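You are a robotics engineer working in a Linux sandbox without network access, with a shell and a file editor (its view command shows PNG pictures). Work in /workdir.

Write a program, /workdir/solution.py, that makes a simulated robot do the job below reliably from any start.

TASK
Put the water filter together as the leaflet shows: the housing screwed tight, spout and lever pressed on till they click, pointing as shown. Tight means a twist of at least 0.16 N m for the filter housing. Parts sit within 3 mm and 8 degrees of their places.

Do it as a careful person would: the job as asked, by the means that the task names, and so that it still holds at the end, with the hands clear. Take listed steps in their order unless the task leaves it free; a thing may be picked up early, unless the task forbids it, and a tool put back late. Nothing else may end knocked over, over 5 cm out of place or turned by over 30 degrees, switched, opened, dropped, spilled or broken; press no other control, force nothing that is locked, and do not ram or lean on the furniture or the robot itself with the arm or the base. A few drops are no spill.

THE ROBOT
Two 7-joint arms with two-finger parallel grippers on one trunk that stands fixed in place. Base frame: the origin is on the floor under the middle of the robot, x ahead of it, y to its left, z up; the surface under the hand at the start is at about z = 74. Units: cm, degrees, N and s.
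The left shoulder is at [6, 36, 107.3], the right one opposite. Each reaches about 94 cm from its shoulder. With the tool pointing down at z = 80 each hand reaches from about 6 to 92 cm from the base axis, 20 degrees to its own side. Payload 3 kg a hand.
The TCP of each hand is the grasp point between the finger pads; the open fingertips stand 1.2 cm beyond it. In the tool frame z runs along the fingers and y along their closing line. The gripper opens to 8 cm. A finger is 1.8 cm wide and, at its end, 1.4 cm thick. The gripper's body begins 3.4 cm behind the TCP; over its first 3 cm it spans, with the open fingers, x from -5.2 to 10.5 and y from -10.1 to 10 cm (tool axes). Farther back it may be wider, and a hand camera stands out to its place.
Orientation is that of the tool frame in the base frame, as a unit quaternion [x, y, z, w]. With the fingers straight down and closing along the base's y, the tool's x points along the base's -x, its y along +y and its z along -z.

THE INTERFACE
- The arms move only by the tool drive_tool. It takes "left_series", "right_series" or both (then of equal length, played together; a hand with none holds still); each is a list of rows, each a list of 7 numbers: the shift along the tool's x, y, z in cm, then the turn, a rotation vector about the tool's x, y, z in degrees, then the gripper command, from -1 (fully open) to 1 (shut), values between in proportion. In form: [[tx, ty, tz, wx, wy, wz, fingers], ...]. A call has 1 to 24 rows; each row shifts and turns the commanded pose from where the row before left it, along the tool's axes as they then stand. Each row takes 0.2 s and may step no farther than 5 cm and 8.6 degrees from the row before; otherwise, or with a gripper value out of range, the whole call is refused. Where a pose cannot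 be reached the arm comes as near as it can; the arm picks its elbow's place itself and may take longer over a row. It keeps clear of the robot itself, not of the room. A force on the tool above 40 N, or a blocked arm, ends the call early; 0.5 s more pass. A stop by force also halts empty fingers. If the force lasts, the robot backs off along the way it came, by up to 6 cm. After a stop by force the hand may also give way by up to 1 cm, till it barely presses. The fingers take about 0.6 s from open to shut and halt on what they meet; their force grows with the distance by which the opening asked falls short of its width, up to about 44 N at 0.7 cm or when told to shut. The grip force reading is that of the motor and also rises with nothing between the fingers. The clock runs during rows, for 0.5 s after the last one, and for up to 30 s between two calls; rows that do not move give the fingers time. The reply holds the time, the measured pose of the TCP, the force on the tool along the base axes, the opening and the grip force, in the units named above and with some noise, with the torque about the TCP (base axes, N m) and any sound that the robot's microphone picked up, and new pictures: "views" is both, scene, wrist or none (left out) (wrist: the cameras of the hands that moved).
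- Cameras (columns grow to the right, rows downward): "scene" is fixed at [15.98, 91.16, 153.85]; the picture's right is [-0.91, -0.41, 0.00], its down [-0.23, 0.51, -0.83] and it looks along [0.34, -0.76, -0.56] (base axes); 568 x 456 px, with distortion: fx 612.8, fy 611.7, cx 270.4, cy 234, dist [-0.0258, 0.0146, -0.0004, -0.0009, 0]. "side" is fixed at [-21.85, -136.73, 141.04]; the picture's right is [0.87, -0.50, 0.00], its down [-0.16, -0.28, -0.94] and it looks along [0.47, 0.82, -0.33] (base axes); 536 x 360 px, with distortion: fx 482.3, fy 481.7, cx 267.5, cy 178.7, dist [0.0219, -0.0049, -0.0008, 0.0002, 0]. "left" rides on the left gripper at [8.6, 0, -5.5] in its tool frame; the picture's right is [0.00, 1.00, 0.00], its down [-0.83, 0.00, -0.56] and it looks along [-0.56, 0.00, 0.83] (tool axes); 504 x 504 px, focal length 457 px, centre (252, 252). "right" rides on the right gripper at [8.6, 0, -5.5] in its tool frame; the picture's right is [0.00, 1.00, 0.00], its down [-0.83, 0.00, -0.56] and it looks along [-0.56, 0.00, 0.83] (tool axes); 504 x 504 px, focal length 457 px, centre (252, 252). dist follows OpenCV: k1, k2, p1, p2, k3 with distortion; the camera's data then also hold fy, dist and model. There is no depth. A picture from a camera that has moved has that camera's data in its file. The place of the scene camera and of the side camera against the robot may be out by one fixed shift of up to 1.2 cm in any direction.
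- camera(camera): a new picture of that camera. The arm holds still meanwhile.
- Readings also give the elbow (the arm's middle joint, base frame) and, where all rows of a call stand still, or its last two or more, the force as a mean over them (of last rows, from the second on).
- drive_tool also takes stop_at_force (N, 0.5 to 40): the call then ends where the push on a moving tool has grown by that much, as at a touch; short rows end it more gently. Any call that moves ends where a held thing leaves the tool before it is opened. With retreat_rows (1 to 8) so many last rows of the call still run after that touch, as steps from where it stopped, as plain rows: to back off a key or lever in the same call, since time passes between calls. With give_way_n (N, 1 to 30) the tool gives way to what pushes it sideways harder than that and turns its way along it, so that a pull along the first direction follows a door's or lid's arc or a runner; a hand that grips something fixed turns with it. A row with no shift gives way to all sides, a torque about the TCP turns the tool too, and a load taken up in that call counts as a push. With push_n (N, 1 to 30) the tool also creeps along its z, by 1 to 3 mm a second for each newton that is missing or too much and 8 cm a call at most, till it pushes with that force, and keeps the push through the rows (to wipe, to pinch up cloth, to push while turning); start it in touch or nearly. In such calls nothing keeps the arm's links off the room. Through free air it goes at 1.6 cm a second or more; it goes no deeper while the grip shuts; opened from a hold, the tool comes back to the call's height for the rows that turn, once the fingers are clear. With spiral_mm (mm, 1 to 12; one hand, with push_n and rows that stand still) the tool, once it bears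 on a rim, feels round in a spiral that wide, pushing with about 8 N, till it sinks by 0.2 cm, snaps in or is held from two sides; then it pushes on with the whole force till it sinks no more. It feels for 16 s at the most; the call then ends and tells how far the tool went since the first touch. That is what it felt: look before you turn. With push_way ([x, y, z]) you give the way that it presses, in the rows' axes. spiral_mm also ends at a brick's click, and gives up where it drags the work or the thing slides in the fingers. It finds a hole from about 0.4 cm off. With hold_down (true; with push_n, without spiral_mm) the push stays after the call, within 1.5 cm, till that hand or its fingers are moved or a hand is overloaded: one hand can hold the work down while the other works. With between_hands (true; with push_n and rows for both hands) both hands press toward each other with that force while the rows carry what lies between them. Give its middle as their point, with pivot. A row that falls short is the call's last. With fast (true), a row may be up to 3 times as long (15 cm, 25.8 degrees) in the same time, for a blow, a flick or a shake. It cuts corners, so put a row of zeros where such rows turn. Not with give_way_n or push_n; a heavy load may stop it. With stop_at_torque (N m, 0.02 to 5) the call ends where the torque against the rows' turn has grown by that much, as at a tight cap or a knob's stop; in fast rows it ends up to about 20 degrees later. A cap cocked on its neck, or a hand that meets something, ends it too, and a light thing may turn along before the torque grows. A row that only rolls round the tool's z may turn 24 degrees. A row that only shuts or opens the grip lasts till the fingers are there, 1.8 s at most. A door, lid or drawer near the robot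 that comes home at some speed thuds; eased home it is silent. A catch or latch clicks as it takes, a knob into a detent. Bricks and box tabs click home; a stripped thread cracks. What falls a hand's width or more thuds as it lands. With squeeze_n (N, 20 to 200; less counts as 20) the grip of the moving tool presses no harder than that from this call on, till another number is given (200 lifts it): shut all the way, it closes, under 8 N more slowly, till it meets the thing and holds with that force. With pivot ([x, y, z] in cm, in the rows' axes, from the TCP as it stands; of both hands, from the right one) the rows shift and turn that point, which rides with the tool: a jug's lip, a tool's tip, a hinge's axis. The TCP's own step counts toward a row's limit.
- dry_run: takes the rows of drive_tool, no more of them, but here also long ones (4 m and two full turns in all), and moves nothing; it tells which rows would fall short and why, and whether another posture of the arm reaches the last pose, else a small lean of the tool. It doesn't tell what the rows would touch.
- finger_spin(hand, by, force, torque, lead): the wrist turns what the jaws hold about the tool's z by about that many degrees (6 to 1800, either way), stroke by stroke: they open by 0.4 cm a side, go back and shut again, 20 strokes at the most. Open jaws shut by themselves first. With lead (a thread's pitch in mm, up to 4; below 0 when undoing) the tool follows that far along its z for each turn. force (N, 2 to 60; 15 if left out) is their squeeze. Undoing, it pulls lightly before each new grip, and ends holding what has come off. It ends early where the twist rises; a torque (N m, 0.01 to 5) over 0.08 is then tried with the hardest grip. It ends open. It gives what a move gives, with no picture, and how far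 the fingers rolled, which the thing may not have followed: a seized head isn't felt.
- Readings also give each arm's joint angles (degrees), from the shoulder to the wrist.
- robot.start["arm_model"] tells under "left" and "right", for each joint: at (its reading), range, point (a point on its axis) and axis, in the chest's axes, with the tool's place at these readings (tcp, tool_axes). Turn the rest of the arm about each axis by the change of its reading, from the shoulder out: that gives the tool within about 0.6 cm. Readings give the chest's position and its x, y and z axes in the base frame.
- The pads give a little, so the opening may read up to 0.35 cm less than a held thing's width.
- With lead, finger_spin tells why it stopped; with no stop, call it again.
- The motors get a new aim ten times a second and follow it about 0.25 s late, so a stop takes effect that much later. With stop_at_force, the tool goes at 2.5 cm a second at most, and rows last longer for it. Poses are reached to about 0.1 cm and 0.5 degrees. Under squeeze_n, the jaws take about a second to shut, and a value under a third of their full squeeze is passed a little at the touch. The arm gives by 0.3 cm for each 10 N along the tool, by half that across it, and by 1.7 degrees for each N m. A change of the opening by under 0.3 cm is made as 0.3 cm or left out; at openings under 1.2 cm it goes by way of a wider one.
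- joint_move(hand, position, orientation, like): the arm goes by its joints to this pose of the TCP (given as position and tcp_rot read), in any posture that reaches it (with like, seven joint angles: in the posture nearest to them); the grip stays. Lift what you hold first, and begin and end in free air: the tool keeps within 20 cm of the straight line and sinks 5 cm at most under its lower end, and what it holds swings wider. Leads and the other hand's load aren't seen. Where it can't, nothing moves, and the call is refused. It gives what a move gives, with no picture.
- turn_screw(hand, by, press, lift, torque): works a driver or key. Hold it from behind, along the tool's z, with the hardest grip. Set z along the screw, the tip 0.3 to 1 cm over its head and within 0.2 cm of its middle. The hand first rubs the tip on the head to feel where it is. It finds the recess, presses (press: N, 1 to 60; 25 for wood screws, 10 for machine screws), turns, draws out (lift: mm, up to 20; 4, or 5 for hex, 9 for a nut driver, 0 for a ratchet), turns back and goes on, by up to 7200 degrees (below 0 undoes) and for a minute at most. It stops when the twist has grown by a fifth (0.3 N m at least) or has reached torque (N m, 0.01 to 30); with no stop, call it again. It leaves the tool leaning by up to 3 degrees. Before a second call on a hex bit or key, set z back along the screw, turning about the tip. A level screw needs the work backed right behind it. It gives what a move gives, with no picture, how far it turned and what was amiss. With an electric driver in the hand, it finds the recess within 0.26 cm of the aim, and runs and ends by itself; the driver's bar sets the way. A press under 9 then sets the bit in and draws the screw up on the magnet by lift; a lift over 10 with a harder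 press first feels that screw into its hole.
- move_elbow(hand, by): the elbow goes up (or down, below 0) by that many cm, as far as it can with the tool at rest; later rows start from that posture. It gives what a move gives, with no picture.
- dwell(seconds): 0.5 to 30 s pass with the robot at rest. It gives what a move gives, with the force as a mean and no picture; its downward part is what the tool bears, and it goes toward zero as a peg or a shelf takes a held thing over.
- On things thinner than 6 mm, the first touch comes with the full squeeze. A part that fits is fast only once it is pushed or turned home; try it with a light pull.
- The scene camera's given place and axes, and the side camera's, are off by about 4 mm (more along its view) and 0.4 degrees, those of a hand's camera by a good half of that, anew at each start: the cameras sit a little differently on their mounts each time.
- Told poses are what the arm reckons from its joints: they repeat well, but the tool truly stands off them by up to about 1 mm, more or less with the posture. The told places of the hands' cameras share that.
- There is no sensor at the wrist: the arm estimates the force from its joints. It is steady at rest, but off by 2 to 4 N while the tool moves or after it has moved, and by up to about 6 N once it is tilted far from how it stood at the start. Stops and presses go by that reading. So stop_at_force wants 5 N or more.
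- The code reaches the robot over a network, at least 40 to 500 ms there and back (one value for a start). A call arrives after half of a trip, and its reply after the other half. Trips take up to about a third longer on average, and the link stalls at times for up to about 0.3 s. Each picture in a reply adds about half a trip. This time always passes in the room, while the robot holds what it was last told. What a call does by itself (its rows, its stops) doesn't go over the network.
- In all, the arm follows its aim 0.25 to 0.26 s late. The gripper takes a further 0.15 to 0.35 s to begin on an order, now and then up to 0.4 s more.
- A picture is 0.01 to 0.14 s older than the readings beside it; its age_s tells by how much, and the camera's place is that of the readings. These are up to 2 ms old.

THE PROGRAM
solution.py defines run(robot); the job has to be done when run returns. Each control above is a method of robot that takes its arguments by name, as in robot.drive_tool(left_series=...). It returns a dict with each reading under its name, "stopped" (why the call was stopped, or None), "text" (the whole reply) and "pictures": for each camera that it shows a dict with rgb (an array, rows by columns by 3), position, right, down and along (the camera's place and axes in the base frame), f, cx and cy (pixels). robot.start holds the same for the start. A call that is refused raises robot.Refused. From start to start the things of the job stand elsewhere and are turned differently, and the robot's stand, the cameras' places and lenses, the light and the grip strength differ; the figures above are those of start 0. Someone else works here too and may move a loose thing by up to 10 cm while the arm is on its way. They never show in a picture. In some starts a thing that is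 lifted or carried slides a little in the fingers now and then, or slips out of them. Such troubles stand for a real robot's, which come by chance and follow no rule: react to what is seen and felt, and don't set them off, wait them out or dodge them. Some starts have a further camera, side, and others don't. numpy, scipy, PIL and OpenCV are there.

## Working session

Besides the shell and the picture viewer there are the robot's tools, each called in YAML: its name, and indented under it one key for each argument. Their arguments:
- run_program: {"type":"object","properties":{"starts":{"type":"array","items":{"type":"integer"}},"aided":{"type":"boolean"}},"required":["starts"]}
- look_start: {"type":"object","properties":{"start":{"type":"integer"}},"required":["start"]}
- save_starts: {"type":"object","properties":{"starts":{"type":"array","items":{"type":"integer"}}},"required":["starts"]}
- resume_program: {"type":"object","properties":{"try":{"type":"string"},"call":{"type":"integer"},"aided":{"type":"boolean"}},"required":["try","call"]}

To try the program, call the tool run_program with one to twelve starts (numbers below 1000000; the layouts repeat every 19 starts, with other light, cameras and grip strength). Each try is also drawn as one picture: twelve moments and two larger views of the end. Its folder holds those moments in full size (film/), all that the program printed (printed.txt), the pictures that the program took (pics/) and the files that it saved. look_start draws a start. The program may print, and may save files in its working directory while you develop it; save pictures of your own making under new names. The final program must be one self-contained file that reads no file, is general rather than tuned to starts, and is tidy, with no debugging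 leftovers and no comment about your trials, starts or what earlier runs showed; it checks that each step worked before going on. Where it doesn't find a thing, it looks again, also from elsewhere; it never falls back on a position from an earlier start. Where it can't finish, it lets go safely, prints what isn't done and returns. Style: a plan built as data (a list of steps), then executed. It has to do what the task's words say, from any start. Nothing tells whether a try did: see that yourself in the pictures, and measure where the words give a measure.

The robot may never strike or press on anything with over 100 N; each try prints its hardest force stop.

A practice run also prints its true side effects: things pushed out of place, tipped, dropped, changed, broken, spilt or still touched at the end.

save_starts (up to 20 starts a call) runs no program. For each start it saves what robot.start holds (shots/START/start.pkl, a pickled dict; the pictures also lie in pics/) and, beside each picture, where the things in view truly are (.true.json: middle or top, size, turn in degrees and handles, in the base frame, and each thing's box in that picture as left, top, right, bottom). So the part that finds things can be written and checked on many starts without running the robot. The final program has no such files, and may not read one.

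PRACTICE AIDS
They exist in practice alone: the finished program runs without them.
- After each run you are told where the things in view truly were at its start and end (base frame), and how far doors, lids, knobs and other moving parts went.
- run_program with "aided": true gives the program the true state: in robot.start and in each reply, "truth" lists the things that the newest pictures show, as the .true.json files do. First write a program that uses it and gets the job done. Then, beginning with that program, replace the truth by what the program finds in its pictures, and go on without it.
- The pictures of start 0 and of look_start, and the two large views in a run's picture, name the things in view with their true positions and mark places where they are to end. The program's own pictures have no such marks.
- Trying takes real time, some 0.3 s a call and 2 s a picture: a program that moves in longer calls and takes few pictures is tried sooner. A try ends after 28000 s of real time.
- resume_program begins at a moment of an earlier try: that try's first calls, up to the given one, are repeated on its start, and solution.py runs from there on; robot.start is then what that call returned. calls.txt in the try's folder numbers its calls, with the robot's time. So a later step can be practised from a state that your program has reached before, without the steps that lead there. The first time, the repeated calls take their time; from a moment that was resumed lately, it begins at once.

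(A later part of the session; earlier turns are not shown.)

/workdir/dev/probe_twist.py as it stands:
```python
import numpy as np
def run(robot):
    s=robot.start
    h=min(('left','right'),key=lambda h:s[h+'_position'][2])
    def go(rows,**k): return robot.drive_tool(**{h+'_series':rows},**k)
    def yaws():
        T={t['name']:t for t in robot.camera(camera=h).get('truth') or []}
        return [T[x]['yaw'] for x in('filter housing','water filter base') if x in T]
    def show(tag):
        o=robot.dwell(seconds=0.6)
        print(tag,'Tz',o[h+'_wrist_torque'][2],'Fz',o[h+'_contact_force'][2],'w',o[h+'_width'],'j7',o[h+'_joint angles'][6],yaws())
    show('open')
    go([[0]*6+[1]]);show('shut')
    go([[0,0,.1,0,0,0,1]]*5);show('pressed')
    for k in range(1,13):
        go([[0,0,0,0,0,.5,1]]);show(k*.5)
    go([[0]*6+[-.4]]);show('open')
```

resume_program:
  try: "062_start187"
  call: 172
  aided: true

```text
start 187: the program ran to its end; ended at 337 s after 47 calls; force stops 0; side effects: none; picture: runs/063_start187/film.png
truly, at the start (base frame, cm): water filter base middle [58.6, 7.8, 76.9], turned 99.0 degrees; rubber seal middle [39.3, 17.1, 74.6], turned 63.0 degrees; carbon cartridge middle [71.6, 21.0, 77.6], turned 105.0 degrees; pleated sleeve middle [60.0, 30.4, 78.2], turned 120.0 degrees; cartridge stopper middle [39.8, -5.8, 75.3], turned -121.0 degrees; filter housing middle [67.8, -10.7, 77.6], turned 168.0 degrees; filter spout middle [54.3, -17.6, 81.1], turned -82.0 degrees; filter lever middle [45.8, 18.3, 74.9], turned 94.0 degrees; spout stand middle [53.6, -13.0, 75.3], turned -82.0 degrees; divider middle [46.5, -37.9, 77.0], turned -180.0 degrees; upper tier middle [62.5, -35.0, 75.6], turned -180.0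 degrees; divider middle [46.5, -42.1, 77.0], turned -180.0 degrees; divider rack middle [46.5, -40.0, 75.1], turned -90.0 degrees; inner lid middle [62.5, -44.5, 74.9], turned -180.0 degrees; leaflet middle [87.6, 10.0, 87.3], turned -92.0 degrees; sesame brittle packet middle [53.5, 46.8, 75.3], turned -2.0 degrees
truly, at the end (base frame, cm): water filter base middle [58.7, 7.3, 76.9], turned 98.0 degrees; rubber seal middle [60.1, 4.2, 77.2], turned 54.0 degrees; carbon cartridge middle [60.1, 4.2, 81.4], turned 94.0 degrees; pleated sleeve middle [60.2, 4.2, 80.8], turned 113.0 degrees; cartridge stopper middle [60.1, 4.2, 85.5], turned -112.0 degrees; filter housing middle [60.0, 4.2, 83.1], turned 129.0 degrees; filter spout middle [54.3, -17.6, 81.1], turned -82.0 degrees; filter lever middle [45.8, 18.3, 74.9], turned 94.0 degrees; spout stand middle [53.6, -13.0, 75.3], turned -82.0 degrees; leaflet middle [87.6, 10.0, 87.3], turned -92.0 degrees; teal mailer right inner wall middle [48.5, 56.8, 74.1], turned to 0.0 degrees (shut 90.0, open 0.0); teal mailer right front ear middle [40.6, 63.4, 74.1], turned to -0.0 degrees (shut 90.0, open 0.0); teal mailer right wall top middle [48.5, 59.8, 74.1], turned to 0.0 degrees (shut 90.0, open 0.0); sesame brittle packet middle [53.5, 46.8, 75.3], turned -2.0 degrees; teal mailer right outer wall middle [48.5, 62.7, 74.1], turned to -0.0 degrees (shut 90.0, open 0.0); teal mailer right back ear middle [56.4, 63.4, 74.1], turned to 0.0 degrees (shut 90.0, open 0.0)
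truly, parts that move: teal mailer right inner wall turns from 90 (shut) to 0 (open) degrees: 0 at the start, 0 to 0 on the way, 0 at the end; teal mailer right front ear turns from 90 (shut) to 0 (open) degrees: -0 at the start, -0 to -0 on the way, -0 at the end; teal mailer right wall top turns from 90 (shut) to 0 (open) degrees: 0 at the start, 0 to 0 on the way, 0 at the end; teal mailer right outer wall turns from 90 (shut) to 0 (open) degrees: -0 at the start, -0 to -0 on the way, -0 at the end; teal mailer right back ear turns from 90 (shut) to 0 (open) degrees: 0 at the start, 0 to 0 on the way, 0 at the end; teal mailer front wall turns from 90 (shut) to 0 (open) degrees: 0 at the start, 0 to 0 on the way, 0 at the end; teal mailer right lid wing turns from 90 (shut) to 0 (open) degrees: 0 at the start, 0 to 0 on the way, 0 at the end
open Tz 0.14 Fz -0.4 w 5.63 j7 40.9 [130.0, 98.0]
shut Tz 0.13 Fz -0.4 w 3.83 j7 40.9 [130.0, 98.0]
pressed Tz 0.13 Fz 9.2 w 3.83 j7 40.9 [130.0, 98.0]
0.5 Tz 0.37 Fz 9.2 w 3.83 j7 40.9 [130.0, 98.0]
1.0 Tz 0.4 Fz 9.8 w 3.83 j7 41.4 [129.0, 98.0]
1.5 Tz 0.55 Fz 10.1 w 3.83 j7 41.7 [129.0, 98.0]
2.0 Tz 0.65 Fz 10.0 w 3.83 j7 41.7 [129.0, 98.0]
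2.5 Tz 0.81 Fz 10.8 w 3.83 j7 42.0 [129.0, 98.0]
3.0 Tz 0.79 Fz 10.8 w 3.83 j7 42.2 [129.0, 98.0]
3.5 Tz 0.8 Fz 10.0 w 3.83 j7 42.9 [129.0, 98.0]
4.0 Tz 0.75 Fz 9.8 w 3.83 j7 43.3 [129.0, 98.0]
4.5 Tz 0.75 Fz 10.2 w 3.83 j7 43.9 [129.0, 98.0]
5.0 Tz 0.69 Fz 9.3 w 3.83 j7 44.3 [129.0, 98.0]
5.5 Tz 0.68 Fz 9.4 w 3.83 j7 44.7 [129.0, 98.0]
6.0 Tz 0.64 Fz 8.2 w 3.8 j7 45.3 [129.0, 98.0]
open Tz 0.02 Fz -0.6 w 5.6 j7 45.3 [129.0, 98.0]
```

```bash
cd /workdir; cp solution.py dev/probe_twist.py; cp dev/final_062.py solution.py
```

```text
(no output)
```

```bash
cd /workdir; cmp solution.py runs/062_start203/solution.py && echo "identical to the tested file"; wc -l solution.py; tail -14 solution.py; grep -h Setback runs/062*/printed.txt | sort | uniq -c
```

```text
identical to the tested file
1969 solution.py
                self.faults.append(str(trouble))


def run(robot):
    job = Job(robot)
    for number, step in enumerate(PLAN):
        try:
            job.do(step)
        except Trouble as trouble:
            job.faults += [f"{step}: {trouble}"] + [str(later) for later in PLAN[number + 1:]]
            break
    job.wind_up(step)
    for fault in job.faults:
        print("Not done:", fault)
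      1 Setback while trying to press the lever on till it clicks: a part slipped out of the right hand
      1 Setback while trying to press the lever on till it clicks: the fingers closed to 0.0 cm, not on the lever
      1 Setback while trying to put the housing on: a part slipped out of the right hand
      1 Setback while trying to put the seal on: a part slipped out of the right hand
      2 Setback while trying to put the sleeve on: a part slipped out of the left hand
      1 Setback while trying to put the sleeve on: a part slipped out of the right hand
      1 Setback while trying to put the stopper on: the fingers closed to 0.0 cm, not on the stopper
```

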